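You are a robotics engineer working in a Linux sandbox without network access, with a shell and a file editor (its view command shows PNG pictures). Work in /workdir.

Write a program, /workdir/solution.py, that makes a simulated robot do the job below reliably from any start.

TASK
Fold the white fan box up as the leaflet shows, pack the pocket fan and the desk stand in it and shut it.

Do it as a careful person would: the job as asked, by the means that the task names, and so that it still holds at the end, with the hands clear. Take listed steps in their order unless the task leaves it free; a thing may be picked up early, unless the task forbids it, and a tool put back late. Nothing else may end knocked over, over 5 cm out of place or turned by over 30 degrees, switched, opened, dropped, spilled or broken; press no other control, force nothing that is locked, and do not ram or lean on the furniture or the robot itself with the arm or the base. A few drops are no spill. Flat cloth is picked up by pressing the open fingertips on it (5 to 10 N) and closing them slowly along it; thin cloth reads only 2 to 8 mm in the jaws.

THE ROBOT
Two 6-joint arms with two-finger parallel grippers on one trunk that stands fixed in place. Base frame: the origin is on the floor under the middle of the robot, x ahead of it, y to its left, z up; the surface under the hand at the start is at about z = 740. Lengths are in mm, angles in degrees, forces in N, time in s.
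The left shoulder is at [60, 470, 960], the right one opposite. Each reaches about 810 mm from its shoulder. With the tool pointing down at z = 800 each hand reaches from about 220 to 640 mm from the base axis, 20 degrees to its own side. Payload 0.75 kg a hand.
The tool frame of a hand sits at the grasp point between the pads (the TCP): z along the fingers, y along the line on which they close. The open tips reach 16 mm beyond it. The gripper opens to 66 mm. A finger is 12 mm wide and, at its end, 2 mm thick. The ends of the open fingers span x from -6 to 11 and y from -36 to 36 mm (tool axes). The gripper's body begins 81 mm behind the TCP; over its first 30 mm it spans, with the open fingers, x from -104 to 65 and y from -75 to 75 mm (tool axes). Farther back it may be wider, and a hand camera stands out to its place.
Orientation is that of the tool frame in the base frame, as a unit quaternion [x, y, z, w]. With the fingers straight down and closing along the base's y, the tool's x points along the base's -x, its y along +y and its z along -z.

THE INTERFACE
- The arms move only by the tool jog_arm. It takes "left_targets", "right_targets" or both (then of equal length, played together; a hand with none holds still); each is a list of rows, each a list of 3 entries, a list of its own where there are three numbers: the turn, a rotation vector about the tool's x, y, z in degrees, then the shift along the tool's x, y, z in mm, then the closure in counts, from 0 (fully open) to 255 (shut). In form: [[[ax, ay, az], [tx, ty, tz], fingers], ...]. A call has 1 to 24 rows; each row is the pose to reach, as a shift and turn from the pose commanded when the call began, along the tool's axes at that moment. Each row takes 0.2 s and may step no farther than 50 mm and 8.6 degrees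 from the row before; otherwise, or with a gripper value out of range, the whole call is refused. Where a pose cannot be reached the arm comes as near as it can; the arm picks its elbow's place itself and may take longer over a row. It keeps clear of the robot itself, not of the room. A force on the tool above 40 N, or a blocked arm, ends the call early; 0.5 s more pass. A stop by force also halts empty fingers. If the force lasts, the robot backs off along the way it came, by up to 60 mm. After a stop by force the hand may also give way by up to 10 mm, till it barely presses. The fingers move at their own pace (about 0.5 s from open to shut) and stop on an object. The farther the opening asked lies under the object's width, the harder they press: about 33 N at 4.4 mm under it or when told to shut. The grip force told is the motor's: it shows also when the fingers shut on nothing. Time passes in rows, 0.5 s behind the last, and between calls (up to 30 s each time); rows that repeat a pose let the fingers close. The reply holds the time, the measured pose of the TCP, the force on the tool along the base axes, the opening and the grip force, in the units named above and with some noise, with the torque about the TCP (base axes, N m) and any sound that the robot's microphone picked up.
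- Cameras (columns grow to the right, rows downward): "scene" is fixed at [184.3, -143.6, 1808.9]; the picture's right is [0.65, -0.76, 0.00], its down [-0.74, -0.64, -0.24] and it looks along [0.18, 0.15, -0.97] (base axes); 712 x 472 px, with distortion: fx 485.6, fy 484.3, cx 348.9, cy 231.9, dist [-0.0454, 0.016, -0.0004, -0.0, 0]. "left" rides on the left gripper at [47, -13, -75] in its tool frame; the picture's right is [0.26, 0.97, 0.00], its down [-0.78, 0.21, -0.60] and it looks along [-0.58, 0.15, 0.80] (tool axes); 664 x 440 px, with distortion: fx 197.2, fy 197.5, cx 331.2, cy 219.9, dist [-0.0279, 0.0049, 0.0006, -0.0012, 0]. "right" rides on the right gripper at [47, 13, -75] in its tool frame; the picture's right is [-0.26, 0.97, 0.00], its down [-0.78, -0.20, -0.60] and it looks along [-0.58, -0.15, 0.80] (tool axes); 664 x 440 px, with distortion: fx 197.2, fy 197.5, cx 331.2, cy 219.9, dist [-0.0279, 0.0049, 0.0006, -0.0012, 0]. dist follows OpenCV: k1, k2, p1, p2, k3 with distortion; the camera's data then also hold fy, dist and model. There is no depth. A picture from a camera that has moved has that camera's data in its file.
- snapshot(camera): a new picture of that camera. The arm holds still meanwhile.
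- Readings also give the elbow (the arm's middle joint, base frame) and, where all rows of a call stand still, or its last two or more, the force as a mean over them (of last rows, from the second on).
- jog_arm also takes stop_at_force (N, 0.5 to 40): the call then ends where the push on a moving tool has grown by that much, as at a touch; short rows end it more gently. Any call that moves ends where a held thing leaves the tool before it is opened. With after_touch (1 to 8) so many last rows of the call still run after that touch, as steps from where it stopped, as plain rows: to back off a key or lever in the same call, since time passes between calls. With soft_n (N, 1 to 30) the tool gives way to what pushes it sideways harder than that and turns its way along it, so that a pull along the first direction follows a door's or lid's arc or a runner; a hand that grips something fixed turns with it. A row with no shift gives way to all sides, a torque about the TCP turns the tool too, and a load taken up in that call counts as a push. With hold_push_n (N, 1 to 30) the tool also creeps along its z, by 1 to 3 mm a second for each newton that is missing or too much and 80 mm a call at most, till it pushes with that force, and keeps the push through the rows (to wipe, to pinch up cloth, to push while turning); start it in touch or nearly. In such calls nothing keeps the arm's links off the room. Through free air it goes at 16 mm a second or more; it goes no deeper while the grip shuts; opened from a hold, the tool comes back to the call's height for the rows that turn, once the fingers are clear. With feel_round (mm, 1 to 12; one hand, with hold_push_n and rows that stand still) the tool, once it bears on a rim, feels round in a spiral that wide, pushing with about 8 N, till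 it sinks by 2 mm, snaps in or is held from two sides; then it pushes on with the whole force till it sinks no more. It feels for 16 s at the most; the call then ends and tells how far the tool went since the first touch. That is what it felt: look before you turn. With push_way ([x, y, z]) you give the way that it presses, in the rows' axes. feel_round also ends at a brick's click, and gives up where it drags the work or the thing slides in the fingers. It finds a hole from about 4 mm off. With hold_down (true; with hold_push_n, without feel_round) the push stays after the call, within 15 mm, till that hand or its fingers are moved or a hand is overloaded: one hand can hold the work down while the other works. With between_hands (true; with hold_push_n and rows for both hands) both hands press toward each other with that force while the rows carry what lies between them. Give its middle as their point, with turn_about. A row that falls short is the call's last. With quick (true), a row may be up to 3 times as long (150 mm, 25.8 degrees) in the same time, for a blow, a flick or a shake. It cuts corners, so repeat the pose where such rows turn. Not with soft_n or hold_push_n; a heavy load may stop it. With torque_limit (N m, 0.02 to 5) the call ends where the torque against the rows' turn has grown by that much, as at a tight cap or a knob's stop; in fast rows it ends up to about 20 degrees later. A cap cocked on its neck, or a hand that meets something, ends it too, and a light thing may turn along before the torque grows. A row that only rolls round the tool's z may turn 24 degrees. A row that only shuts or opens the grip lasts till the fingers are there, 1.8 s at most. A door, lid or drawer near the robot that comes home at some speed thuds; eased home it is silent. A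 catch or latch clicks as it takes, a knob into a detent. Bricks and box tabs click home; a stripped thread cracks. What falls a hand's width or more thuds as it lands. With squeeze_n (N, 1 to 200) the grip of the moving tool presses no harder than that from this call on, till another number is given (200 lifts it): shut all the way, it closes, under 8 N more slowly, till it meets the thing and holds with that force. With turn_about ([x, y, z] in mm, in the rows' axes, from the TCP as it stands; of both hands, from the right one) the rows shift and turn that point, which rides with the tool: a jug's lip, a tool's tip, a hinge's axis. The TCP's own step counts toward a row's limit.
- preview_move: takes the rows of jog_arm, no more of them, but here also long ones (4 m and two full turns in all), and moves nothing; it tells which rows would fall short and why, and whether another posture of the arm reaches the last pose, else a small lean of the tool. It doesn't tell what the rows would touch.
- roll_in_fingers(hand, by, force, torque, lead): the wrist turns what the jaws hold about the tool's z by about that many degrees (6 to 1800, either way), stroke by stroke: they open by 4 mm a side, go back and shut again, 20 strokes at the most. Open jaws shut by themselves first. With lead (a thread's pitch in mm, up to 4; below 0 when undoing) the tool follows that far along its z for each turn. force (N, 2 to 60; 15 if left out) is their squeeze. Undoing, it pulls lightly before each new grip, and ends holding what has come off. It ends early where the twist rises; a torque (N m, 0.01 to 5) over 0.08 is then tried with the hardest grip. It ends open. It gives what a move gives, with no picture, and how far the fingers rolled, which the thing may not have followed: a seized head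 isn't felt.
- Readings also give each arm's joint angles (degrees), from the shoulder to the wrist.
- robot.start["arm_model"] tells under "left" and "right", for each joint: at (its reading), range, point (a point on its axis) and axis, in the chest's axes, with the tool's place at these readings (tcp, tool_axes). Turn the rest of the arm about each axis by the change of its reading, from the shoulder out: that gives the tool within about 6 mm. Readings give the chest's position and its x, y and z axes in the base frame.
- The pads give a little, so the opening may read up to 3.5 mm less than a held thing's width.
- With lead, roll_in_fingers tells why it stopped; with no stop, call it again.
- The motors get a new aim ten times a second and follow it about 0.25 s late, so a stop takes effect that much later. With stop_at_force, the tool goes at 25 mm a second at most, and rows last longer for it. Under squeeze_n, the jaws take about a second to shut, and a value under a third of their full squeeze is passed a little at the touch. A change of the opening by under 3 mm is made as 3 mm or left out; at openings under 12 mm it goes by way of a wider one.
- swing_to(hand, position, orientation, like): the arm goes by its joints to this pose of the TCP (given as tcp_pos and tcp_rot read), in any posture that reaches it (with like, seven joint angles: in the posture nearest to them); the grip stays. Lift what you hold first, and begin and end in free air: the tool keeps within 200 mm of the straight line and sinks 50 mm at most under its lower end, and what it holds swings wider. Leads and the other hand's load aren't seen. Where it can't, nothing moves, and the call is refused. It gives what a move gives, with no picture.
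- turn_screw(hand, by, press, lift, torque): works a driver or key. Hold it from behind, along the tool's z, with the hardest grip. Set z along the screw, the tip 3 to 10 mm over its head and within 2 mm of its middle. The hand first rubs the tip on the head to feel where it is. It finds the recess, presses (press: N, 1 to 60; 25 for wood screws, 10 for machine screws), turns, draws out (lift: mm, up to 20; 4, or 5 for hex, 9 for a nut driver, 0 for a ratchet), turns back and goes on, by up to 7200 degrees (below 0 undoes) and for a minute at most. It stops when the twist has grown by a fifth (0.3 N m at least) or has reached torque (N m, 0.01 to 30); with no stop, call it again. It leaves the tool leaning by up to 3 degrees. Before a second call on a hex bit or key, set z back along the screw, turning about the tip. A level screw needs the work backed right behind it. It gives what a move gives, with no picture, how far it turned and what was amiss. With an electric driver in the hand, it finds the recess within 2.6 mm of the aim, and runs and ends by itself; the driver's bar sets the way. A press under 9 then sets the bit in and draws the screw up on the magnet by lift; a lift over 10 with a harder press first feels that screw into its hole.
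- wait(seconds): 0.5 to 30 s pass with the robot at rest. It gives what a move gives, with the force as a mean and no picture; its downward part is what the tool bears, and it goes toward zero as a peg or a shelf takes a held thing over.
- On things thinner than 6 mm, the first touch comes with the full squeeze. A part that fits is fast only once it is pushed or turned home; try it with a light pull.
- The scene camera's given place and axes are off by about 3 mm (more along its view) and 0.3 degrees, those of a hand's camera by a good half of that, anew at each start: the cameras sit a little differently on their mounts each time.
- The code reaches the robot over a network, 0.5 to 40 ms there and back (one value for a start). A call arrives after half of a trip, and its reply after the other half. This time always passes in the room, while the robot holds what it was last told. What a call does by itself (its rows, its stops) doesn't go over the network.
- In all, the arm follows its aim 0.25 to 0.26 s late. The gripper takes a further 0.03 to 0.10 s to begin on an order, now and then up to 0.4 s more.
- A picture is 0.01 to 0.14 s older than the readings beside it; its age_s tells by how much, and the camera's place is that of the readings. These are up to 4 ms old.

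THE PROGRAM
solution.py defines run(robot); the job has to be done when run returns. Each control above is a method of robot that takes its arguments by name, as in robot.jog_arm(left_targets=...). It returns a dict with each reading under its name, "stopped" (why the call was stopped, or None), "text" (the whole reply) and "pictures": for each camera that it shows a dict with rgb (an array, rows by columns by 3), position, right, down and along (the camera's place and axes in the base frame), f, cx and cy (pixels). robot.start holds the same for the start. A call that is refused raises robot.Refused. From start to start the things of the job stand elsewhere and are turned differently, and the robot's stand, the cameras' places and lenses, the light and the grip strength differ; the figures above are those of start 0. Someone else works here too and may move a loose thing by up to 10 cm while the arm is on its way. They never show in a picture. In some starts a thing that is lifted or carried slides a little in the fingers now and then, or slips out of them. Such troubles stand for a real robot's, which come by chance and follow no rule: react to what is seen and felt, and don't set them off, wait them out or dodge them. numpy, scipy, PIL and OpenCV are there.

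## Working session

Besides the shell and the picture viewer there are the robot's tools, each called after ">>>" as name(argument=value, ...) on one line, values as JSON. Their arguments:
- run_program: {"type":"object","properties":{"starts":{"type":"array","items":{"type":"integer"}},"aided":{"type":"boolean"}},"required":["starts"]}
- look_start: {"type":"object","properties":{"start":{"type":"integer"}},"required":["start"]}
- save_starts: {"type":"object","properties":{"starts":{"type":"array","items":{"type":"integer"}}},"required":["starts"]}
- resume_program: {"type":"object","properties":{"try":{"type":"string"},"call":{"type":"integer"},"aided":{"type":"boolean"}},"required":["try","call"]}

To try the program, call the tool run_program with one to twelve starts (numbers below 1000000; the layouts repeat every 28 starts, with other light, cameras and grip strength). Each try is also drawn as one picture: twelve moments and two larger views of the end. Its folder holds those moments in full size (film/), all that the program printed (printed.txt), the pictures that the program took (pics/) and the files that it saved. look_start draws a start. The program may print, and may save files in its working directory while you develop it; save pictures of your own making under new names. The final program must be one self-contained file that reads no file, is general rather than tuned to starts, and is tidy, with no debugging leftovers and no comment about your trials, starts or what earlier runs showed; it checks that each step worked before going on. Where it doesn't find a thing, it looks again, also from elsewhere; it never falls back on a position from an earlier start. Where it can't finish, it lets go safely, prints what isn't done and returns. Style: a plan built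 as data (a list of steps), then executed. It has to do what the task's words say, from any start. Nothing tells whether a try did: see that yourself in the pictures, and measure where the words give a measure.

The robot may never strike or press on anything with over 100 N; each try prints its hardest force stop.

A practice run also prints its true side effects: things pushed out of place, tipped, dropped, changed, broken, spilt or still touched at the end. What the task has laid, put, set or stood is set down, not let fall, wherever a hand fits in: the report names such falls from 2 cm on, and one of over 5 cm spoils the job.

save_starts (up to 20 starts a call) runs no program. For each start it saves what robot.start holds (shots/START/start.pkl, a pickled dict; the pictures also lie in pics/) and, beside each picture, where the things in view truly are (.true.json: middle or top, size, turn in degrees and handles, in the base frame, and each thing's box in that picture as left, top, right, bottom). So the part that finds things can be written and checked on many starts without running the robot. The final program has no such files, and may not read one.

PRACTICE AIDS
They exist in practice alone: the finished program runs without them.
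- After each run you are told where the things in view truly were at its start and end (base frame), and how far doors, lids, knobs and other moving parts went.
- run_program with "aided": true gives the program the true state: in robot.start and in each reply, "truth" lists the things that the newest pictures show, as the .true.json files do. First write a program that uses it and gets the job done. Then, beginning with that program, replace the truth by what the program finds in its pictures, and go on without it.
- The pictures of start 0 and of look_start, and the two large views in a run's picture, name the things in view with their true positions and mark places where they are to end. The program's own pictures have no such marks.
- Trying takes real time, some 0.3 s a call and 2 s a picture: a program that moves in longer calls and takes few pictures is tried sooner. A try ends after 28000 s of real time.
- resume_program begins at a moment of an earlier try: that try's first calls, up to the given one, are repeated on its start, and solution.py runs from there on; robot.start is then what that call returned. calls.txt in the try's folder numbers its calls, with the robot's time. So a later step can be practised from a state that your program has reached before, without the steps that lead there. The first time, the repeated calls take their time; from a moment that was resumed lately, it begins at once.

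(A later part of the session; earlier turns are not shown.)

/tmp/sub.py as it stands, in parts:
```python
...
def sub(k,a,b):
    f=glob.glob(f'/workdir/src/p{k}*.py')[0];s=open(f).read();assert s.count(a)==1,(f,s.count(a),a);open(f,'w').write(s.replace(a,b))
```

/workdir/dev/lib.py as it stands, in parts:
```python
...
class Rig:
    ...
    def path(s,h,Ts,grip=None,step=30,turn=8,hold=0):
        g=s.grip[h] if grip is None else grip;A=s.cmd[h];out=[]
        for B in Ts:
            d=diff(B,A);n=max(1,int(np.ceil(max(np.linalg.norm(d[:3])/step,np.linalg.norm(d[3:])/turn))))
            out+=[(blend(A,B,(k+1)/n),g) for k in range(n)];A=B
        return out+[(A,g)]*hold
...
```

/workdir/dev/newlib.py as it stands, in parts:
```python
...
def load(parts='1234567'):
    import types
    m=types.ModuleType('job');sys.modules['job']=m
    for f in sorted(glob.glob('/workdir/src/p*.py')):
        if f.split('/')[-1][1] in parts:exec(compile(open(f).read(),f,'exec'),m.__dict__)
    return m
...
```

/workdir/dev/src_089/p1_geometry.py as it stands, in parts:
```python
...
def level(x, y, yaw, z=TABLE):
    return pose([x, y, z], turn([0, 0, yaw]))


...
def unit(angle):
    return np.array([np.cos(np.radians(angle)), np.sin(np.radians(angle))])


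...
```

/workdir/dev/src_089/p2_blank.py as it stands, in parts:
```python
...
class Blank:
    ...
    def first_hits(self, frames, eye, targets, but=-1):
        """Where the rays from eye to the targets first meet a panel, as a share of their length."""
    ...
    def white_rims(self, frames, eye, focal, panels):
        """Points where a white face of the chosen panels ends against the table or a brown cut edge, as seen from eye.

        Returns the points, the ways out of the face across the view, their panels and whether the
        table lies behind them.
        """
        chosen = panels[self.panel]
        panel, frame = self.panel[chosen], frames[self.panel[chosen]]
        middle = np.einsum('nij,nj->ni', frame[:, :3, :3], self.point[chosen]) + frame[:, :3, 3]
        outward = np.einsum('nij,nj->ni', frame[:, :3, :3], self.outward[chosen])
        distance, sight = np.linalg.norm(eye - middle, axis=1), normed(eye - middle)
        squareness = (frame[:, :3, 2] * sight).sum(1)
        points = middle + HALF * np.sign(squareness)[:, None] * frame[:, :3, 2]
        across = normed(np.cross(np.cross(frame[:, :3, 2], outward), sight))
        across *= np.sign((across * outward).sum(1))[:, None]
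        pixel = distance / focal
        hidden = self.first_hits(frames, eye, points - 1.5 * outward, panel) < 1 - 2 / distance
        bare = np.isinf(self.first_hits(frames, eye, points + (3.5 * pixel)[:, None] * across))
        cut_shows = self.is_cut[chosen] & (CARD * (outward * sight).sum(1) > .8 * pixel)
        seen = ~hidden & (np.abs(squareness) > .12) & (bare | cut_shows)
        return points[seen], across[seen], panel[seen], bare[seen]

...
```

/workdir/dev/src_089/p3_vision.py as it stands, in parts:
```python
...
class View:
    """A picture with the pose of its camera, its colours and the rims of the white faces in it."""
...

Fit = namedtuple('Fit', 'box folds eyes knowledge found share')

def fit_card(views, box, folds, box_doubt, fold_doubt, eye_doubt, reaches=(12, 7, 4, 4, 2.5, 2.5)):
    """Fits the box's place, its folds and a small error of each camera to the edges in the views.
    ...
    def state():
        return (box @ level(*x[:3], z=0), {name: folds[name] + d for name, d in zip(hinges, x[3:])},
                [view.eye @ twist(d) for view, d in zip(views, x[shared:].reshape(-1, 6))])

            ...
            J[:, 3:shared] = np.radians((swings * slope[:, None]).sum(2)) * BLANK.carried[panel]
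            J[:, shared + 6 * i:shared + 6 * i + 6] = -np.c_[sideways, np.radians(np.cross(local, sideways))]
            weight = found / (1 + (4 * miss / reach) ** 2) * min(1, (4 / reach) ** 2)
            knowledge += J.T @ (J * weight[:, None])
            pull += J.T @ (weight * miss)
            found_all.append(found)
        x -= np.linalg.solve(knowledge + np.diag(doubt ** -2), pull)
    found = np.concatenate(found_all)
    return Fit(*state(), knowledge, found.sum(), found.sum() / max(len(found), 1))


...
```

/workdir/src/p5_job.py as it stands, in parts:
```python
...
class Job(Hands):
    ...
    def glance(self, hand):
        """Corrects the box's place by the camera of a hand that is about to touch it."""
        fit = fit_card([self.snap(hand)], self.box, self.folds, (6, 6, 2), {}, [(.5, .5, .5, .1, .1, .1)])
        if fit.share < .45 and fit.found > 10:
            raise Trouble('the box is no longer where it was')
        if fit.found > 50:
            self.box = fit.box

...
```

```bash
cd /workdir; W=260 dev/w 093_start14 598 700 | tail -42; ls runs/093_start7 runs/093_start7/film
```

```text
617 tip_lid_over:526 r:-9.2,-56.3,116.0 e0.8,3.1,1.8 w50 p0,5,-1 F-7,-6,2 |397,33,9 lid=11
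618 tip_lid_over:526 r:-6.7,-51.0,111.5 e3.3,-2.3,-0.8 w50 p-0,4,-2 F-7,-8,3 | 397,33,743,9 tilt1 lid=15
619 tip_lid_over:526 r:-7.6,-39.9,107.1 e2.4,-1.4,-1.5 w50 p-1,5,-3 F-7,-8,3 | 397,33,743,9 tilt1 lid=26
620 tip_lid_over:526 r:-7.6,-33.0,101.3 e2.4,-3.5,-1.9 w50 p-2,5,-3 F-7,-9,5 |397,33,9 lid=35
621 tip_lid_over:526 r:-7.7,-25.9,94.9 e2.3,-3.6,-2.5 w50 p-3,5,-3 F-5,-8,4 |397,33,9 lid=46
622 tip_lid_over:526 r:-8.4,-18.5,88.3 e1.6,-2.4,-2.1 w50 p-3,5,-3 F-4,-8,5 |397,33,9 lid=57
623 tip_lid_over:527 l:-9.2,61.9,56.8 e0.8,1.3,-1.9 w30 p0,0,-18 F-1,3,21 r:-8.2,-17.7,87.1 e1.9,-1.6,-3.4 w50 p0,2,-6 F-3,-3,5 |397,33,9
624 tip_lid_over:528 l:-10.0,108.8,146.4 e-0.0,-1.2,1.4 w30 p0,0,0 F-1,-0,-5 |397,34,9 lid=58
626 watch left 400.8,32.8,9.5 d 0.5,1.3,-0.1 n216 s0.75 err 3.8,-1.2,0.5 back*=90/90 lid*=59/58 flap*=58/57 Ffe=86/90 Fw=103/99 Nfe=86/90
627 tuck_flap:546 l:-7.6,109.1,77.8 e-0.7,-0.1,0.2 w40 p0,0,0 F-5,5,2 |397,34,9
628 tuck_flap:547 l:-7.1,96.7,76.0 e-0.2,-1.5,1.4 w40 p0,0,0 F-5,6,1 |397,34,9
629 lead:542 l:-7.0,92.6,68.2 e-0.0,-1.5,1.2 w38 p-0,-6,-2 F-5,8,1 r:-9.0,-17.8,85.8 e-0.1,0.7,-1.1 w50 p0,6,-6 F-8,-8,8 |397,34,9 flap=65
630 lead:542 l:-6.5,89.2,62.2 e0.4,-0.6,0.1 w39 p-0,-6,-2 F-4,8,2 r:-8.7,-16.8,85.8 e0.2,1.7,-1.0 w50 p0,5,-6 F-4,-5,6 |397,34,10 flap=74 lid=60
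631 lead:542 l:-6.6,84.3,57.9 e0.3,-0.4,0.1 w38 p-0,-6,-2 F-5,10,1 r:-8.5,-16.7,85.8 e0.3,1.8,-1.0 w50 p0,5,-5 F-4,-5,6 |397,35,10 flap=82
632 lead:542 l:-6.9,78.8,54.0 e-0.0,-0.3,-0.3 w38 p-0,-6,-2 F-5,9,1 r:-8.5,-16.7,85.8 e0.3,1.8,-1.0 w50 p0,4,-5 F-7,-6,7 |397,35,10 flap=91
633 lead:542 l:-6.8,72.9,51.0 e0.1,-0.2,-0.8 w38 p-0,-5,-2 F-5,10,0 r:-8.4,-16.7,85.8 e0.4,1.8,-1.0 w50 p0,4,-5 F-8,-6,8 |397,35,10 flap=99
634 lead:542 l:-6.9,67.6,49.4 e0.1,0.8,-0.6 w38 p-0,-5,-2 F-5,9,2 r:-8.3,-16.8,85.8 e0.5,1.7,-1.0 w50 p0,3,-4 F-7,-5,6 |397,35,10 flap=106
635 lead:542 l:-6.8,67.1,49.5 e0.2,0.4,-0.5 w38 p-0,-6,-2 F-3,11,1 r:-8.2,-16.9,85.9 e0.7,1.6,-0.9 w50 p0,3,-4 F-8,-8,7 |397,35,10
636 lead:542 l:-6.0,66.8,44.2 e0.9,-0.7,-0.1 w38 p-0,-6,-2 F2,1,1 r:-8.1,-15.6,83.7 e0.8,1.3,-0.8 w50 p0,6,-7 F-4,-7,8 |397,35,10 flap=108 lid=62
637 lead:542 l:-6.0,67.4,38.3 e0.9,-0.5,-0.4 w38 p-0,-6,-2 F1,1,1 r:-8.0,-14.6,80.9 e0.8,0.9,-1.2 w50 p0,5,-7 F-6,-7,9 |397,35,10 lid=66
638 lead:542 l:-6.1,67.9,36.6 e0.8,-0.1,-1.6 w38 p-0,-6,-2 F1,2,0 r:-8.0,-14.1,80.1 e0.9,0.1,0.5 w50 p0,4,-7 F-6,-7,10 |397,35,10
639 lead:542 l:-6.3,68.3,36.1 e0.6,0.4,-2.1 w39 p-0,-6,-2 F-1,3,-1 r:-8.1,-12.8,76.9 e0.8,0.6,-1.0 w50 p0,5,-8 F-6,-7,10 |398,35,10 lid=70
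640 lead:542 l:-6.1,68.5,35.9 e0.9,0.8,-2.2 w38 p-0,-6,-1 F-2,5,-1 r:-7.8,-11.5,76.3 e1.0,1.1,0.2 w50 p0,5,-9 F-8,-9,13 |398,36,10
641 lead:542 l:-5.9,67.9,35.9 e1.0,0.7,-2.2 w37 p-0,-7,-0 F-4,10,-2 r:-7.9,-11.1,73.4 e0.9,0.5,0.1 w50 p0,4,-10 F-3,-6,14 |398,36,10 lid=75
642 lead:542 l:-5.7,68.0,35.9 e1.2,0.8,-2.2 w38 p-0,-7,0 F-5,13,-2 r:-7.7,-11.2,73.3 e1.1,0.3,-0.0 w50 p0,4,-10 F-4,-7,14 |398,36,10
643 tuck_flap:554 l:-6.8,87.6,62.7 e0.1,-0.4,-0.4 w41 p0,0,0 F4,-7,-5 |396,38,10 flap=91 lid=88 back=87 Fbe=89 Nbe=89
644 tuck_flap:555 l:-8.4,109.6,145.5 e1.6,-0.4,0.5 w41 p0,0,0 F-1,0,-7 r:-15.0,-7.9,63.7 e-6.1,3.6,-9.6 w50 p0,1,-7 F-1,-0,3 |396,38,10
646 watch left 400.4,36.3,10.1 d 0.3,3.5,0.6 n221 s0.76 err 4.4,-1.7,0.1 back*=91/87 lid*=85/88 flap*=65/90 Ffe=86/90 Fw=103/99 Nfe=86/90
646 !! trouble tuck_flap:558 the flap is not behind the front wall
647 let_go:44 l:-7.3,105.9,146.6 e1.8,-0.7,1.6 w56 p0,0,0 F-0,-0,-5 r:-14.7,-11.1,64.3 e-5.4,3.9,-9.0 w65 p0,0,0 F-3,-1,-2 |396,38,10
648 let_go:44 l:-7.1,105.7,147.1 e2.0,-0.8,2.1 w56 p0,0,0 F0,-1,-4 r:-8.9,-61.2,105.2 e0.7,0.3,-0.5 w65 p0,0,0 F8,4,-5 |396,38,10
649 let_go:44 l:-7.9,106.0,170.8 e1.2,-0.6,0.8 w56 p0,0,0 F-1,-1,-4 r:-7.3,-61.5,169.6 e2.4,-0.1,-0.4 w65 p0,0,0 F-0,0,-6 |396,38,10
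650 let_go:49 l:-25.0,372.4,227.3 e-15.9,265.9,57.3 w56 p0,0,0 F5,-2,1 |396,38,10
651 let_go:49 r:-165.0,-412.7,226.3 e-155.3,-351.2,56.3 w65 p0,0,0 F6,2,1 |396,38,10
652 survey:83 l:-1.0,108.9,169.3 e-1.0,-1.1,-0.7 w66 p0,0,0 F-4,5,0 r:-0.1,-265.4,170.0 e-0.1,4.6,0.0 w65 p0,0,0 F-7,-2,-0 |396,38,10
655 survey  400.3,37.1,9.5 d -0.0,0.8,-0.6 n292 s0.78 err 4.3,-0.9,-0.5 back*=92/87 lid*=86/88 flap=65/90 Fs=93/90 Ffe=86/90 Fw=104/99 Nfe=86/90
655 == DONE
656 let_go:44 l:-1.8,107.5,169.7 e-0.7,-1.6,-0.3 w66 p0,0,0 F-4,3,-1 r:3.3,-265.5,170.3 e0.5,5.3,0.3 w65 p0,0,0 F-7,-1,0 |396,38,10
657 let_go:44 l:-1.7,107.4,169.8 e-0.6,-1.7,-0.2 w66 p0,0,0 F-4,5,-0 r:3.4,-265.5,170.4 e0.6,5.3,0.4 w65 p0,0,0 F-5,-0,1 |396,38,10
658 let_go:44 l:-1.7,107.2,169.6 e-0.5,-1.9,-0.4 w66 p0,0,0 F-4,3,0 r:3.5,-265.4,170.4 e0.7,5.4,0.4 w65 p0,0,0 F-6,-1,0 |396,38,10
659 let_go:49 l:-29.3,370.5,227.3 e-28.2,261.3,57.3 w66 p0,0,0 F6,-3,1 |396,38,10
660 let_go:49 r:-161.6,-415.2,226.4 e-164.5,-144.4,56.4 w65 p0,0,0 F6,0,3 |396,38,10
runs/093_start7:
calls.txt
film
film.png
out.txt
pics
printed.txt
program.py
shots
solution.py
state0.pkl
state1.pkl
state10.pkl
state11.pkl
state12.pkl
state13.pkl
state14.pkl
state15.pkl
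state16.pkl
state17.pkl
state18.pkl
state19.pkl
state2.pkl
state20.pkl
state21.pkl
state3.pkl
state4.pkl
state5.pkl
state6.pkl
state7.pkl
state8.pkl
state9.pkl

runs/093_start7/film:
00_0s.png
01_57s.png
02_126s.png
03_223s.png
04_375s.png
05_486s.png
06_588s.png
07_690s.png
08_855s.png
09_919s.png
10_1011s.png
11_1054s.png
```

```bash
cd /workdir; W=260 dev/w 093_start2 596 640; W=260 dev/w 093_start14 590 612; cat dev/look.py
```

```text
## runs/093_start2
596 raise_back:481 r:-106.0,-208.0,110.0 e0.5,-0.1,-0.8 w66 p0,0,0 F8,3,-3 |400,31,10
597 glance right 400.8,33.3,10.2 d 1.7,1.5,0.1 n185 s0.88 err 0.8,2.3,0.2
598 raise_back:483 r:-115.1,-202.2,54.6 e-0.8,-1.9,-1.3 w28 p0,0,0 F1,-0,3 |400,31,10
599 raise_back:484 r:-119.6,-160.4,15.2 e0.3,-0.4,-0.9 w28 p0,0,0 F-4,-3,3 |400,31,10
600 raise_back:485 r:-119.5,-160.1,14.9 e0.4,-0.0,-1.1 w2 p0,0,0 F-5,-4,5 |400,31,10
601 raise_back:486 r:-120.3,-138.0,67.4 e-0.4,-46.6,-27.2 w2 p0,2,1 F-9,-12,0 | 400,31,746,10 tilt4 lid=10 Nw=99 back=22
602 raise_back:486 r:-120.7,-92.6,95.9 e-0.8,-1.3,1.4 w2 p0,2,1 F-12,-16,1 | 400,31,744,10 tilt2 lid=2 back=61
603 raise_back:487 | 401,32,744,10 tilt2
604 raise_back:488 r:-119.6,-132.2,68.4 e0.3,1.0,-1.2 w2 p0,0,0 F8,7,-3 |400,32,10 back=36
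605 raise_back:489 r:-119.7,-132.1,69.8 e0.2,1.0,0.2 w28 p0,0,0 F8,6,-3 |400,32,10 lid=0 Nw=98 back=28
606 raise_back:490 r:-107.5,-127.0,157.0 e1.9,-0.5,-0.3 w28 p0,0,0 F-6,-6,-1 |400,32,10
607 raise_back:492 l:-9.0,59.6,118.7 e2.6,0.5,-1.3 w30 p0,0,0 F0,1,-6 |400,32,10
608 survey:83 l:1.5,109.5,169.1 e1.5,-0.5,-1.0 w66 p0,0,0 F-0,-0,-5 r:1.5,-271.7,169.6 e1.5,-1.6,-0.4 w66 p0,0,0 F-8,-1,0 |400,32,10
611 survey  401.2,31.1,10.5 d 0.1,-2.3,0.3 n649 s0.75 err 1.2,-0.9,0.5 back*=26/28 lid=4/0 Ffe=85/90 Nfe=86/90
611 == 20 shut the lid
612 hold:9 l:-7.5,61.6,169.9 e2.5,1.0,1.1 w66 p0,0,0 F2,-0,3 |400,32,10
613 !! trouble glance:98 the box is no longer where it was
613 glance left 401.2,31.1,10.5 d 0.0,0.0,0.0 n82 s0.41 err 1.2,-0.9,0.5
614 let_go:44 l:-7.4,61.2,169.7 e2.6,0.6,1.0 w66 p0,0,0 F0,-0,3 r:0.8,-268.6,170.4 e2.1,-0.8,0.4 w66 p0,0,0 F-7,-1,-1 |400,32,10
615 let_go:44 l:-7.5,61.3,169.5 e2.5,0.7,0.8 w66 p0,0,0 F1,-1,3 r:1.0,-268.5,170.4 e2.2,-0.8,0.4 w66 p0,0,0 F-6,-1,0 |400,32,10
616 let_go:44 l:-8.6,61.4,169.5 e1.4,0.8,-0.5 w66 p0,0,0 F2,-2,-3 r:1.1,-268.5,170.5 e2.3,-0.8,0.5 w66 p0,0,0 F-7,-1,-1 |400,32,10
617 let_go:49 l:-22.6,378.4,225.9 e-12.6,317.8,55.9 w66 p0,0,0 F5,-2,0 |400,32,10
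618 let_go:49 r:-168.8,-406.4,226.1 e-167.5,-138.7,56.1 w66 p0,0,0 F7,1,2 |400,32,10
619 survey:83 l:0.5,109.1,171.4 e0.5,-0.9,1.4 w66 p0,0,0 F-4,5,-0 r:-0.4,-270.7,170.1 e-0.4,-0.7,0.1 w66 p0,0,0 F-8,-1,-1 |400,32,10
622 survey  401.0,31.3,10.4 d -0.2,0.2,-0.0 n658 s0.77 err 1.0,-0.7,0.4 back*=25/28 lid*=4/0 Ffe=85/90 Nfe=86/90
623 hold:9 l:-9.1,59.6,171.2 e0.9,-1.0,2.5 w66 p0,0,0 F1,-1,4 |400,32,10
624 !! trouble glance:98 the box is no longer where it was
624 glance left 401.0,31.3,10.4 d 0.0,0.0,0.0 n81 s0.41 err 1.0,-0.7,0.4
625 let_go:44 l:-9.0,59.4,171.3 e1.0,-1.2,2.6 w66 p0,0,0 F1,-1,3 r:0.9,-270.2,170.8 e0.5,0.0,0.8 w66 p0,0,0 F-8,-1,-0 |400,32,10
626 let_go:44 l:-9.0,59.5,171.1 e1.0,-1.1,2.4 w66 p0,0,0 F0,1,3 r:1.0,-270.2,170.8 e0.5,0.0,0.8 w66 p0,0,0 F-7,-1,-1 |400,32,10
627 let_go:44 l:-9.0,59.7,171.0 e1.0,-0.8,1.0 w66 p0,0,0 F2,-2,-4 r:1.1,-270.1,170.8 e0.7,0.1,0.8 w66 p0,0,0 F-6,-1,-0 |400,32,10
628 let_go:49 l:-22.6,378.5,226.3 e-12.6,317.9,56.3 w66 p0,0,0 F6,-2,0 |400,32,10
629 let_go:49 r:-168.7,-407.0,226.8 e-169.1,-136.8,56.8 w66 p0,0,0 F5,0,3 |400,32,10
630 survey:83 l:1.8,109.7,169.4 e1.8,-0.3,-0.6 w66 p0,0,0 F-5,5,-0 r:-0.6,-269.1,169.7 e-0.6,0.9,-0.3 w66 p0,0,0 F-9,-2,-2 |400,32,10
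633 survey  400.8,31.3,10.4 d -0.2,0.0,0.0 n653 s0.76 err 0.8,-0.7,0.4 back*=25/28 lid*=4/0 Ffe=85/90 Nfe=86/90
634 hold:9 l:-7.6,61.0,169.6 e2.4,0.5,0.8 w66 p0,0,0 F1,-0,3 |400,32,10
635 !! trouble glance:98 the box is no longer where it was
635 glance left 400.8,31.3,10.4 d 0.0,0.0,0.0 n81 s0.41 err 0.8,-0.7,0.4
636 let_go:44 l:-7.6,60.8,169.5 e2.4,0.2,0.8 w66 p0,0,0 F0,-0,3 r:0.4,-268.3,170.5 e0.3,1.8,0.5 w66 p0,0,0 F-7,-1,-0 |400,32,10
637 let_go:44 l:-7.6,60.9,169.3 e2.4,0.3,0.6 w66 p0,0,0 F0,-1,3 r:0.5,-268.3,170.5 e0.4,1.7,0.5 w66 p0,0,0 F-7,-1,-0 |400,32,10
638 let_go:44 l:-9.1,61.4,168.9 e0.9,0.9,-1.1 w66 p0,0,0 F3,-3,-4 r:0.6,-268.2,170.6 e0.5,1.8,0.6 w66 p0,0,0 F-7,-0,-0 |400,32,10
639 let_go:49 l:-22.2,377.8,226.4 e-12.2,317.2,56.4 w66 p0,0,0 F6,-3,1 |400,32,10
640 let_go:49 r:-168.3,-406.8,226.4 e-168.4,-136.8,56.4 w66 p0,0,0 F5,1,2 |400,32,10
## runs/093_start14
590 raise_back:487 | 396,34,743,10 tilt2
591 raise_back:488 r:-120.7,-131.0,70.0 e-0.2,2.1,0.4 w2 p0,0,0 F8,9,-4 |396,34,9 tilt1 lid=1 back=34
592 raise_back:489 r:-121.0,-131.5,70.3 e-0.5,1.7,0.7 w28 p0,0,0 F6,7,-4 |396,34,9 back=27
593 raise_back:490 r:-113.3,-124.3,156.8 e-0.2,2.2,-0.4 w28 p0,0,0 F-3,-4,-3 |396,34,9
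594 raise_back:492 l:-7.9,63.2,118.8 e2.5,0.7,-1.2 w30 p0,0,0 F-1,1,-5 |397,33,9
595 survey:83 l:-0.4,109.3,169.9 e-0.4,-0.7,-0.1 w66 p0,0,0 F-0,1,-6 r:1.1,-270.1,169.9 e1.1,-0.1,-0.1 w66 p0,0,0 F-8,-1,-1 |397,33,9
598 survey  400.3,29.0,9.0 d 0.1,-3.2,-0.3 n176 s0.26 err 3.3,-4.0,0.0 back*=26/27 Ffe=86/90 Fw=103/99 Nfe=86/90
598 == 20 shut the lid
599 hold:9 l:-8.7,62.4,168.3 e1.3,1.8,-0.5 w66 p0,0,0 F3,0,3 |397,33,9
600 !! trouble glance:98 the box is no longer where it was
600 glance left 400.3,29.0,9.0 d 0.0,0.0,0.0 n88 s0.44 err 3.3,-4.0,0.0
601 let_go:44 l:-9.1,62.0,166.3 e0.9,1.4,-2.5 w66 p0,0,0 F2,-2,2 r:3.3,-265.3,170.8 e2.1,1.5,0.8 w66 p0,0,0 F-5,-1,0 |397,33,9
602 let_go:44 l:-9.2,62.2,166.1 e0.8,1.6,-2.7 w66 p0,0,0 F0,-1,2 r:3.3,-265.3,170.8 e2.1,1.5,0.8 w66 p0,0,0 F-5,-1,0 |397,33,9
603 let_go:44 l:-8.7,62.3,169.6 e1.2,1.7,-0.4 w66 p0,0,0 F3,-4,-4 r:3.4,-265.3,170.9 e2.3,1.6,0.9 w66 p0,0,0 F-5,-1,0 |397,33,9
604 let_go:49 l:-30.7,379.4,226.9 e-20.7,318.8,56.9 w66 p0,0,0 F6,-2,1 |397,33,9
605 let_go:49 r:-156.8,-408.3,226.4 e-157.9,-141.5,56.4 w66 p0,0,0 F6,0,2 |397,33,9
606 survey:83 l:-0.3,110.0,169.7 e-0.3,-0.0,-0.3 w66 p0,0,0 F-5,6,-1 r:0.6,-266.2,169.8 e0.6,3.8,-0.2 w66 p0,0,0 F-8,-1,-1 |397,33,9
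609 survey  400.6,29.7,9.0 d 0.4,0.7,0.0 n119 s0.27 err 3.6,-3.3,0.0 back*=25/27 lid*=3/0 Ffe=86/90 Fw=103/99 Nfe=86/90
610 hold:9 l:-9.5,59.6,168.8 e0.4,-1.0,0.0 w66 p0,0,0 F1,-1,4 |397,33,9
611 glance left 400.5,31.4,9.6 d 0.2,1.7,0.6 n95 s0.48 err 3.5,-1.6,0.6
612 hold:11 l:-10.5,60.8,84.4 e-0.5,0.3,0.7 w30 p0,0,0 F-0,-1,2 |397,33,9
"""look.py RUN n... : pictures of a harness run; 'n+' overlays a fresh fit with all true folds as prior"""
import sys;sys.path.insert(0,'/workdir/dev')
from newlib import *
m=load()
def shot(run,n):
    fs=sorted(glob.glob(f'/workdir/runs/{run}*/shots/*.pkl'));f=min(fs,key=lambda f:abs(int(f[-8:-4])-n));d=pickle.load(open(f,'rb'))
    d['pic']['rgb']=cv2.imdecode(d['pic']['rgb'],1);d['view']=m.View(d['cam'],d['pic'],d['eye'],d['cast']);return d
if __name__=='__main__':
    ims=[]
    for a in sys.argv[2:]:
        d=shot(sys.argv[1],int(a.rstrip('+')));v=d['view'];tag=f"{d['n']} {d['cam']} {d['where']}"
        if a[-1]=='+':
            F={**d['folds'],**truth_folds(d['truth'])};fit=m.fit_card([v],d['box'],F,(10,10,4),{},[(1,1,1,.15,.15,.15)])
            ims.append(overlay(m,v,fit.eyes[0],fit.box,F,tag=tag,size=(664,440)))
        else:
            im=v.picture['rgb'][:440,:664].copy() if d['cam']=='scene' else v.picture['rgb'][::-1,::-1].copy();cv2.putText(im,tag,(4,14),0,.5,(255,255,0));ims.append(im)
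    sheet(ims,cols=min(3,len(ims)) if len(ims)!=4 else 2)
```

```bash
cd /workdir; ulimit -v 2500000; export OMP_NUM_THREADS=1; cat dev/newlib.py; python3 dev/look.py 093_start2 613 613+ 609+ 610+ 611+ 611
```

```text
import sys,glob,pickle,json,time
import numpy as np,cv2
np.set_printoptions(precision=1,suppress=True,linewidth=200)
def load(parts='1234567'):
    import types
    m=types.ModuleType('job');sys.modules['job']=m
    for f in sorted(glob.glob('/workdir/src/p*.py')):
        if f.split('/')[-1][1] in parts:exec(compile(open(f).read(),f,'exec'),m.__dict__)
    return m
TRUTH={'front wall':'front','wall top':'rim','inner wall':'inner','back wall':'back','lid':'lid','lid flap':'flap'}
for a,b in(('left','far'),('right','near')):
    TRUTH.update({a+' side':b+' side',a+' front ear':b+' front ear',a+' back ear':b+' back ear',a+' lid wing':b+' wing'})
def truth_folds(tr):return {TRUTH[t['name'][14:]]:t['now'] for t in tr or [] if t['name'][14:] in TRUTH and 'now' in t}
def truth_of(tr,n):
    t=[t for t in tr or [] if t['name']==n]
    return np.array([*t[0]['centre'][:2],(t[0]['yaw']+(180 if 'box' in n else 0)+180)%360-180]) if t else None
def short(n):
    w=n.split()
    return n if len(w)==1 else w[0][0].upper()+''.join(x[0] for x in w[1:])
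def sheet(ims,out='/tmp/m.png',cols=3):
    h=max(i.shape[0] for i in ims);w=max(i.shape[1] for i in ims);W=np.zeros((h*((len(ims)+cols-1)//cols),w*cols,3),np.uint8)
    for k,i in enumerate(ims):W[h*(k//cols):h*(k//cols)+i.shape[0],w*(k%cols):w*(k%cols)+i.shape[1]]=i
    cv2.imwrite(out,W[...,::-1])
def overlay(m,v,eye,box,folds,S=2,size=(640,400),edges=True,tag=''):
    im=cv2.resize(v.picture['rgb'],None,fx=S,fy=S,interpolation=cv2.INTER_CUBIC)
    if edges:
        for p in v.edges[False]:
            y,x=int(p[1]*S+S/2),int(p[0]*S+S/2)
            if 0<=y<im.shape[0] and 0<=x<im.shape[1]:im[y,x]=(0,0,255)
    pts,loc,pan,n,miss,found=v.match(m.inv(box)@eye,m.BLANK.frames(folds),2.5);px=v.project(loc)
    for p,f in zip(px,found):cv2.circle(im,(int(p[0]*S+S/2),int(p[1]*S+S/2)),1,(0,200,0) if f else(255,0,0),-1)
    c=(px.max(0)+px.min(0))/2*S if len(px) else np.array(im.shape[1::-1])/2
    im=cv2.getRectSubPix(im,size,tuple(map(float,c)))
    if v.camera!='scene':im=im[::-1,::-1].copy()
    cv2.putText(im,tag,(4,14),0,.5,(255,255,0));return im
```

View /tmp/m.png

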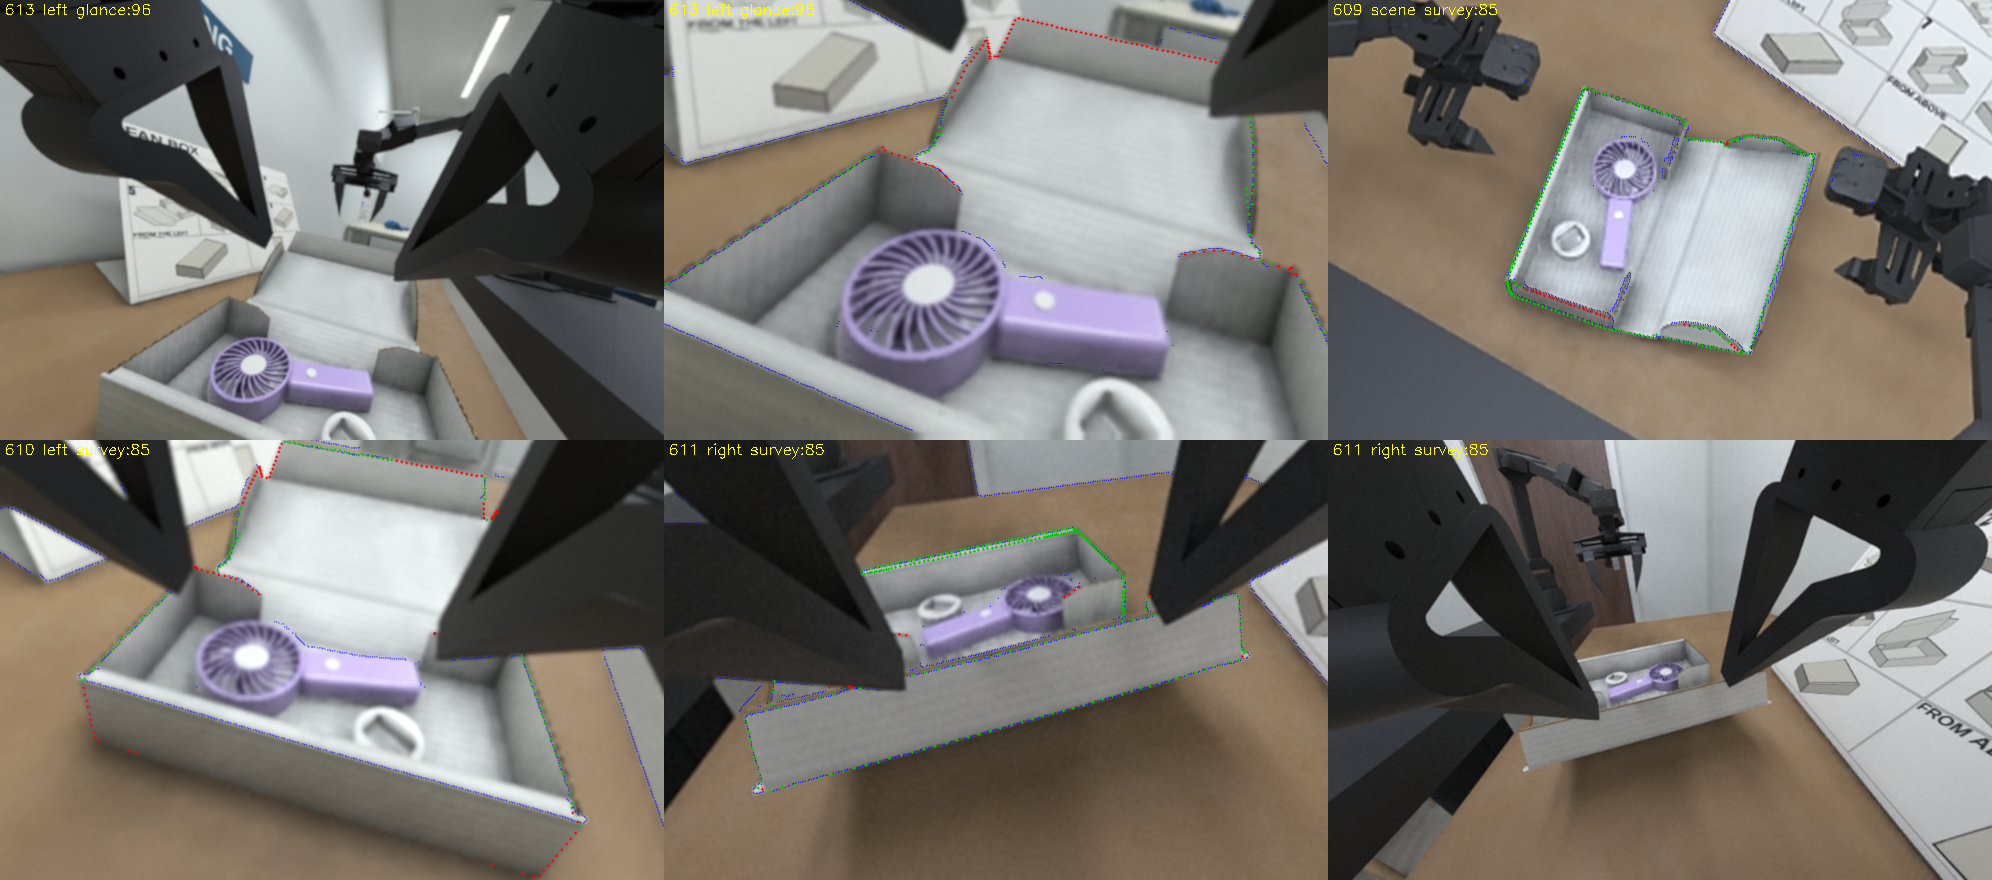

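```bash
cd /workdir; ulimit -v 2500000; export OMP_NUM_THREADS=1; cat dev/sub.py; cat > /tmp/g.py <<'E'
import sys;sys.path.insert(0,'/workdir/dev')
from newlib import *
m=load()
rng=np.random.default_rng(0)
for run in sorted(glob.glob('/workdir/runs/093*')):
    out=[]
    for f in sorted(glob.glob(run+'/shots/*.pkl')):
        d=pickle.load(open(f,'rb'))
        if not d['where'].startswith('glance'):continue
        d['pic']['rgb']=cv2.imdecode(d['pic']['rgb'],1);v=m.View(d['cam'],d['pic'],d['eye'],d['cast'])
        fit=m.fit_card([v],d['box'],d['folds'],(6,6,2),{},[(.5,.5,.5,.1,.1,.1)])
        a=rng.uniform(0,360);r=rng.uniform(30,90)
        bad=m.fit_card([v],d['box']@m.level(*(r*m.unit(a)),0,z=0),d['folds'],(6,6,2),{},[(.5,.5,.5,.1,.1,.1)])
        out.append((d['n'],fit.share,fit.found,bad.share,bad.found))
    o=np.array(out);k=np.argsort(o[:,1])[:6];j=np.argsort(-o[:,3])[:6]
    print(run[-7:],len(o),'low',[f'{int(a)}:{b:.2f}/{int(c)}' for a,b,c in o[k,:3]],'\n   moved high',[f'{int(a)}:{b:.2f}/{int(c)}' for a,b,c in o[j][:,[0,3,4]]],'median',np.median(o[:,3]).round(2),'few',(o[:,4]<=10).sum())
E
timeout 550 python3 /tmp/g.py
```

```text
import glob
def sub(k,a,b):
    f=glob.glob(f'/workdir/src/p{k}*.py')[0];s=open(f).read();assert s.count(a)==1,(f,s.count(a),a);open(f,'w').write(s.replace(a,b))
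start10 43 low ['555:0.59/46', '156:0.70/111', '125:0.80/198', '73:0.80/218', '212:0.81/180', '504:0.82/147'] 
   moved high ['140:0.94/189', '335:0.91/134', '178:0.88/236', '136:0.88/141', '58:0.87/238', '331:0.86/121'] median 0.18 few 10
start14 48 low ['600:0.44/88', '611:0.48/95', '545:0.63/49', '570:0.66/51', '579:0.71/142', '397:0.77/85'] 
   moved high ['211:0.96/181', '498:0.80/133', '462:0.80/132', '266:0.56/84', '450:0.56/54', '196:0.49/115'] median 0.16 few 12
_start2 50 low ['613:0.41/82', '635:0.41/81', '624:0.41/81', '646:0.41/82', '558:0.70/58', '158:0.76/124'] 
   moved high ['191:0.96/137', '180:0.95/251', '473:0.93/160', '69:0.75/111', '583:0.70/44', '597:0.52/130'] median 0.23 few 8
_start4 35 low ['386:0.45/10', '382:0.65/51', '428:0.69/90', '351:0.73/91', '306:0.76/102', '238:0.79/119'] 
   moved high ['76:0.94/101', '96:0.51/131', '257:0.46/82', '223:0.34/58', '181:0.31/34', '310:0.31/41'] median 0.17 few 13
_start6 45 low ['591:0.63/52', '426:0.71/81', '292:0.75/87', '349:0.80/104', '403:0.81/73', '277:0.82/129'] 
   moved high ['288:0.98/146', '130:0.96/196', '71:0.91/125', '181:0.39/53', '258:0.38/53', '544:0.33/33'] median 0.18 few 12
_start7 51 low ['649:0.64/129', '595:0.64/43', '619:0.75/53', '302:0.81/124', '445:0.81/73', '231:0.82/189'] 
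   moved high ['511:0.97/156', '196:0.97/270', '207:0.96/143', '71:0.95/108', '104:0.95/106', '158:0.94/194'] median 0.22 few 13
```

```bash
cd /workdir; ulimit -v 2500000; export OMP_NUM_THREADS=1; cp -r src dev/src_093; python3 - <<'E'
import sys;sys.path.insert(0,'dev')
from sub import sub
sub(2,"""        bare = np.isinf(self.first_hits(frames, eye, points + (3.5 * pixel)[:, None] * across))
""","""        near_table = points[:, 2] < 220 * sight[:, 2]
        bare = near_table & np.isinf(self.first_hits(frames, eye, points + (3.5 * pixel)[:, None] * across))
""")
sub(3,"Fit = namedtuple('Fit', 'box folds eyes knowledge found share')","Fit = namedtuple('Fit', 'box folds eyes knowledge sought found share')")
sub(3,"return Fit(*state(), knowledge, found.sum(),","return Fit(*state(), knowledge, len(found), found.sum(),")
sub(5,"if fit.share < .45 and fit.found > 10:","if fit.share < .45 and fit.sought > 30:")
E
sed -i 's/(o\[:,4\]<=10).sum()/(o[:,5]<=30).sum()/; s/bad.share,bad.found))/bad.share,bad.found,bad.sought))/' /tmp/g.py; timeout 550 python3 /tmp/g.py
```

```text
start10 43 low ['555:0.59/46', '156:0.70/111', '125:0.80/198', '73:0.80/218', '212:0.81/180', '504:0.82/147'] 
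   moved high ['140:0.94/189', '335:0.91/134', '178:0.88/236', '136:0.88/141', '58:0.87/238', '331:0.86/121'] median 0.18 few 0
start14 48 low ['600:0.59/82', '611:0.63/86', '545:0.63/49', '570:0.66/51', '579:0.71/142', '397:0.77/85'] 
   moved high ['211:0.96/181', '498:0.80/133', '462:0.80/132', '266:0.56/84', '450:0.56/54', '196:0.49/115'] median 0.16 few 0
_start2 50 low ['635:0.58/81', '613:0.59/82', '646:0.59/82', '624:0.60/81', '558:0.70/58', '158:0.76/124'] 
   moved high ['191:0.96/137', '180:0.95/251', '473:0.93/160', '69:0.75/111', '583:0.70/44', '383:0.51/20'] median 0.23 few 0
_start4 35 low ['386:0.45/10', '382:0.65/51', '428:0.69/90', '351:0.74/91', '306:0.76/102', '238:0.79/119'] 
   moved high ['76:0.94/101', '96:0.51/131', '257:0.46/82', '223:0.34/58', '181:0.31/34', '310:0.31/41'] median 0.17 few 1
_start6 45 low ['591:0.63/52', '426:0.71/81', '292:0.75/87', '403:0.81/73', '277:0.82/129', '147:0.84/132'] 
   moved high ['288:0.98/146', '130:0.96/196', '71:0.91/125', '181:0.39/53', '258:0.38/53', '544:0.33/33'] median 0.18 few 0
_start7 51 low ['595:0.64/43', '619:0.75/53', '649:0.79/109', '302:0.81/124', '445:0.81/73', '231:0.82/189'] 
   moved high ['511:0.97/156', '196:0.97/270', '207:0.96/143', '71:0.95/108', '104:0.95/106', '158:0.94/194'] median 0.22 few 1
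```

```bash
cd /workdir; W=250 dev/w 093_start4 349 404
```

```text
## runs/093_start4
349 survey  407.0,30.4,-8.5 d 0.3,0.4,-0.2 n599 s0.79 err -6.0,-1.6,-0.5 front*=52/49 rim=-0/50 inner*=60/8
349 == 13 roll the inner wall over till its tabs click
350 hold:9 r:-30.3,-7.9,116.6 e-0.3,0.1,0.7 w66 p0,0,0 F-3,-5,3 |413,32,-8
351 glance right 406.9,31.2,-8.5 d -0.2,0.8,-0.0 n91 s0.73 err -6.1,-0.8,-0.5
352 hold:11 r:-28.8,-7.0,31.6 e1.2,1.0,0.8 w6 p0,0,0 F0,0,2 |413,32,-8
353 hold:12 r:-28.6,-7.7,5.3 e1.4,0.4,-0.5 w6 p0,0,-18 F-2,-5,23 |413,32,-8
354 lay_inner_over:291 l:32.9,161.9,123.2 e-0.5,-1.1,-2.1 w66 p0,0,0 F-8,4,-1 |413,32,-8
355 glance left 406.9,31.2,-8.5 d 0.0,0.0,-0.0 n23 s0.85 err -6.1,-0.8,-0.5
356 lay_inner_over:293 l:31.8,162.7,86.5 e-1.7,-0.3,-0.2 w66 p0,0,0 F1,-0,3 |413,32,-8
357 lay_inner_over:294 l:32.1,120.7,85.2 e-1.3,-0.9,-1.2 w66 p-0,-1,-0 F-8,5,1 |413,32,-8
358 lay_inner_over:294 l:33.6,103.0,85.9 e0.2,0.2,-0.9 w65 p0,-1,-1 F-8,6,1 |413,32,-8 rim=53 front=60
359 lay_inner_over:294 l:33.5,81.5,79.9 e0.0,0.1,-2.1 w65 p0,-2,-2 F-8,6,2 |413,32,-8 rim=63 front=70
360 lay_inner_over:294 l:33.6,65.8,69.5 e0.2,1.3,-1.8 w65 p0,-1,-3 F-8,7,2 |413,32,-8 inner=11 rim=72 front=79 Nfe=88
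361 lay_inner_over:294 l:33.6,62.8,60.7 e0.2,2.2,-1.8 w66 p0,-1,-3 F-8,5,4 |413,32,-8 inner=13 rim=81
362 lay_inner_over:294 l:33.7,60.2,49.9 e0.3,0.8,0.8 w65 p0,1,-3 F1,-0,9 |413,32,-8 inner=17 rim=90 front=82 Ns=90 Nfe=90 Fs=90
363 lay_inner_over:294 l:34.1,60.4,47.1 e0.7,-1.7,5.0 w65 p0,1,-3 F-0,-0,13 |413,32,-8 inner=25 rim=87
364 roll_front:318 l:33.4,54.3,32.3 e-0.0,0.8,-1.4 w46 p0,3,-5 F-2,1,6 r:-28.5,-7.5,5.3 e1.5,0.6,-0.6 w6 p-0,-2,-19 F-1,-3,24 |413,32,-8 inner=48 front=87
365 roll_front:318 l:32.4,56.9,25.5 e-1.1,0.2,-2.3 w40 p0,4,-5 F1,-4,7 r:-28.5,-7.5,5.3 e1.5,0.6,-0.5 w6 p-0,-3,-19 F1,-1,25 |413,32,-8 inner=51 rim=97
366 roll_front:318 l:31.0,59.9,19.9 e-2.4,0.7,-4.1 w35 p0,9,-7 F0,-5,8 r:-28.5,-7.4,5.3 e1.5,0.7,-0.6 w6 p-1,-7,-19 F-1,1,25 |413,32,-8 inner=62 front=89
367 roll_front:318 l:30.8,58.0,19.5 e-2.6,-3.3,-1.6 w32 p1,13,-6 F8,-13,12 r:-28.5,-7.4,5.2 e1.5,0.7,-0.7 w6 p-1,-10,-18 F1,4,24 |413,32,-8
368 roll_front:318 l:30.7,56.9,19.5 e-2.8,-6.6,0.9 w28 p2,18,-5 F4,-16,10 r:-28.6,-7.3,5.3 e1.4,0.8,-0.6 w6 p-2,-13,-18 F1,8,24 |413,32,-8
369 roll_front:318 l:29.0,58.4,20.6 e-4.5,-7.2,3.5 w24 p3,22,-4 F3,-18,2 r:-29.7,-6.5,5.5 e0.3,1.6,-0.4 w6 p-2,-15,-18 F3,11,23 |413,35,-7
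370 roll_front:323 l:28.2,58.8,21.0 e-5.3,-6.8,3.9 w22 p3,22,-4 F-2,-14,2 |412,36,-6 inner=65 rim=95
371 roll_front:325 l:28.3,58.5,20.9 e0.1,-0.3,-0.1 w22 p0,0,0 F7,-5,-6 r:-30.1,-6.1,5.8 e-0.2,2.0,-0.1 w6 p0,0,-10 F-2,-3,15 |412,36,-6
371 !! trouble roll_front:327 the inner wall is not pinched against the front wall
372 let_go:44 l:27.6,56.7,22.7 e-0.5,-2.0,1.7 w37 p0,0,0 F5,-6,-2 r:-29.4,-5.8,6.2 e0.5,2.3,0.3 w21 p0,0,0 F-2,-5,3 |412,39,-6 inner=54 rim=91
373 let_go:44 l:20.4,57.8,98.7 e0.7,0.7,-1.8 w36 p0,0,0 F1,-2,-5 r:-31.0,-57.0,68.5 e-1.0,0.3,-0.4 w21 p0,0,0 F4,7,-5 | 405,53,794,-8 tilt14 lid=2 inner=50 back=2 rim=78 Nbe=88 front=85
374 let_go:44 l:20.4,56.3,168.8 e0.6,-0.8,-1.2 w35 p0,0,0 F4,-3,-4 r:-30.7,-56.5,171.3 e-0.7,0.8,1.3 w21 p0,0,0 F-1,1,-6 |400,30,-10 lid=-0 inner=37 back=0 rim=56 front=50 Ns=87 Nfe=86 Fs=88
375 let_go:49 l:-150.5,350.4,225.9 e-170.2,293.2,55.9 w35 p0,0,0 F6,-2,1 |400,30,-10
376 let_go:49 r:-32.3,-439.5,226.4 e-2.3,-382.2,56.4 w21 p0,0,0 F5,3,1 |400,30,-10
377 survey:83 l:0.3,111.3,168.5 e0.3,1.3,-1.5 w66 p0,0,0 F-7,3,-0 r:-0.5,-109.4,168.8 e-0.5,0.6,-1.2 w66 p0,0,0 F-5,-6,0 |400,30,-10
380 survey  394.2,29.8,-10.4 d -12.4,-3.3,-1.9 n496 s0.71 err -5.8,-0.2,-0.4 front*=52/50 rim*=25/56 inner*=69/37
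381 hold:9 r:-29.9,-7.0,115.5 e0.1,1.1,-0.3 w66 p0,0,0 F-3,-6,2 |400,30,-10
382 glance right 394.1,29.9,-10.5 d -0.1,0.0,-0.1 n51 s0.65 err -5.9,-0.1,-0.5
383 hold:11 r:-31.0,-7.6,30.7 e-1.0,0.4,-0.2 w6 p0,0,0 F-1,-2,4 |400,30,-10
384 hold:12 r:-29.2,-7.4,5.5 e0.8,0.7,-0.4 w6 p0,0,-18 F-2,-6,24 |401,31,-10
385 lay_inner_over:291 l:33.1,162.9,125.2 e-0.3,-0.1,-0.1 w66 p0,0,0 F-8,4,0 |401,31,-10
386 glance left 394.1,29.9,-10.5 d 0.0,0.0,0.0 n10 s0.45 err -6.9,-1.1,-0.5
387 lay_inner_over:293 l:33.3,162.9,74.9 e-0.1,-0.1,1.0 w66 p0,0,0 F1,-0,3 |401,31,-10
388 lay_inner_over:294 l:33.3,99.8,72.2 e-0.2,0.3,-1.4 w66 p-0,-1,-1 F-9,5,1 |401,31,-10
389 lay_inner_over:294 l:33.7,87.2,67.7 e0.3,2.1,-1.3 w66 p0,-1,-1 F-8,6,1 |401,31,-10 rim=62 front=59
390 lay_inner_over:294 l:33.9,73.1,58.5 e0.5,2.8,-1.5 w66 p-0,-1,-2 F-8,7,3 |401,31,-10 inner=40 rim=68 front=70 Nfe=89
391 lay_inner_over:294 l:34.0,64.3,47.9 e0.5,2.9,0.3 w66 p-0,-0,-3 F-7,6,5 |401,31,-10 inner=45 rim=72 front=78 Ns=91 Nfe=93 Fs=90
392 lay_inner_over:294 l:34.6,62.6,43.4 e1.1,-0.2,3.9 w66 p-0,0,-3 F-4,2,11 |401,31,-10 inner=56 rim=66 front=80
393 lay_inner_over:294 l:34.4,63.9,36.2 e1.0,-0.8,3.0 w66 p-1,1,-5 F-1,0,10 |401,31,-10 inner=70 rim=62 front=83 Nfe=90
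394 lay_inner_over:294 l:34.1,65.0,31.9 e0.6,-5.2,3.8 w66 p-1,3,-5 F12,-10,2 |401,31,-10 rim=67 front=85
395 roll_front:318 l:30.7,56.0,26.8 e-2.7,2.5,-6.9 w45 p0,3,-5 F-8,5,4 r:-29.2,-6.9,5.5 e0.8,1.1,-0.4 w6 p-0,-2,-19 F-2,-3,23 |401,31,-10 inner=62 rim=82 front=87
396 roll_front:318 l:30.5,58.8,22.5 e-2.9,2.1,-5.2 w39 p1,4,-3 F3,-6,4 r:-29.2,-6.8,5.4 e0.8,1.2,-0.5 w6 p-0,-3,-19 F-1,-2,26 |401,31,-10 inner=65 rim=88
397 roll_front:318 l:30.6,61.1,19.9 e-2.9,1.9,-4.1 w34 p2,8,-4 F-2,-3,7 r:-29.1,-6.9,5.4 e0.9,1.2,-0.5 w6 p-0,-7,-19 F-0,-1,26 |401,31,-10 inner=68 rim=93 front=89
398 roll_front:318 l:30.8,59.0,18.4 e-2.7,-2.3,-2.7 w31 p3,11,-5 F6,-12,8 r:-29.2,-6.9,5.4 e0.8,1.2,-0.5 w6 p-1,-10,-19 F-0,3,22 |401,32,-10
399 roll_front:318 l:30.6,58.1,18.5 e-2.9,-5.3,-0.2 w28 p3,16,-4 F2,-14,8 r:-29.2,-6.9,5.2 e0.8,1.2,-0.6 w6 p-1,-13,-18 F1,8,22 |401,32,-10
400 roll_front:318 l:29.5,57.8,18.6 e-4.0,-7.9,1.5 w23 p4,20,-2 F5,-19,2 r:-29.7,-6.9,5.3 e0.3,1.1,-0.6 w6 p-1,-16,-18 F2,10,22 |400,34,-9
401 roll_front:323 l:29.3,58.3,18.7 e-4.2,-7.3,1.6 w20 p4,20,-2 F2,-17,1 |400,34,-9 inner=75 rim=89
402 roll_front:325 l:29.6,58.7,18.7 e0.3,0.4,0.0 w20 p0,0,0 F0,0,-4 r:-29.8,-6.4,5.7 e0.2,1.7,-0.2 w6 p0,0,-10 F-2,-7,16 |401,34,-9
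402 !! trouble roll_front:327 the inner wall is not pinched against the front wall
403 let_go:44 l:28.8,57.4,18.9 e-0.5,-0.9,0.2 w36 p0,0,0 F1,-1,-1 r:-28.8,-6.2,6.2 e1.2,1.9,0.4 w21 p0,0,0 F-1,-2,4 |401,40,-9 inner=62 rim=85
404 let_go:44 l:21.1,58.0,97.0 e0.3,1.0,-1.3 w36 p0,0,0 F1,-2,-5 r:-30.5,-56.6,68.8 e-0.5,0.7,-0.1 w21 p0,0,0 F4,7,-6 | 394,51,803,-10 tilt14 inner=59 rim=79 Nbe=85 front=86
```

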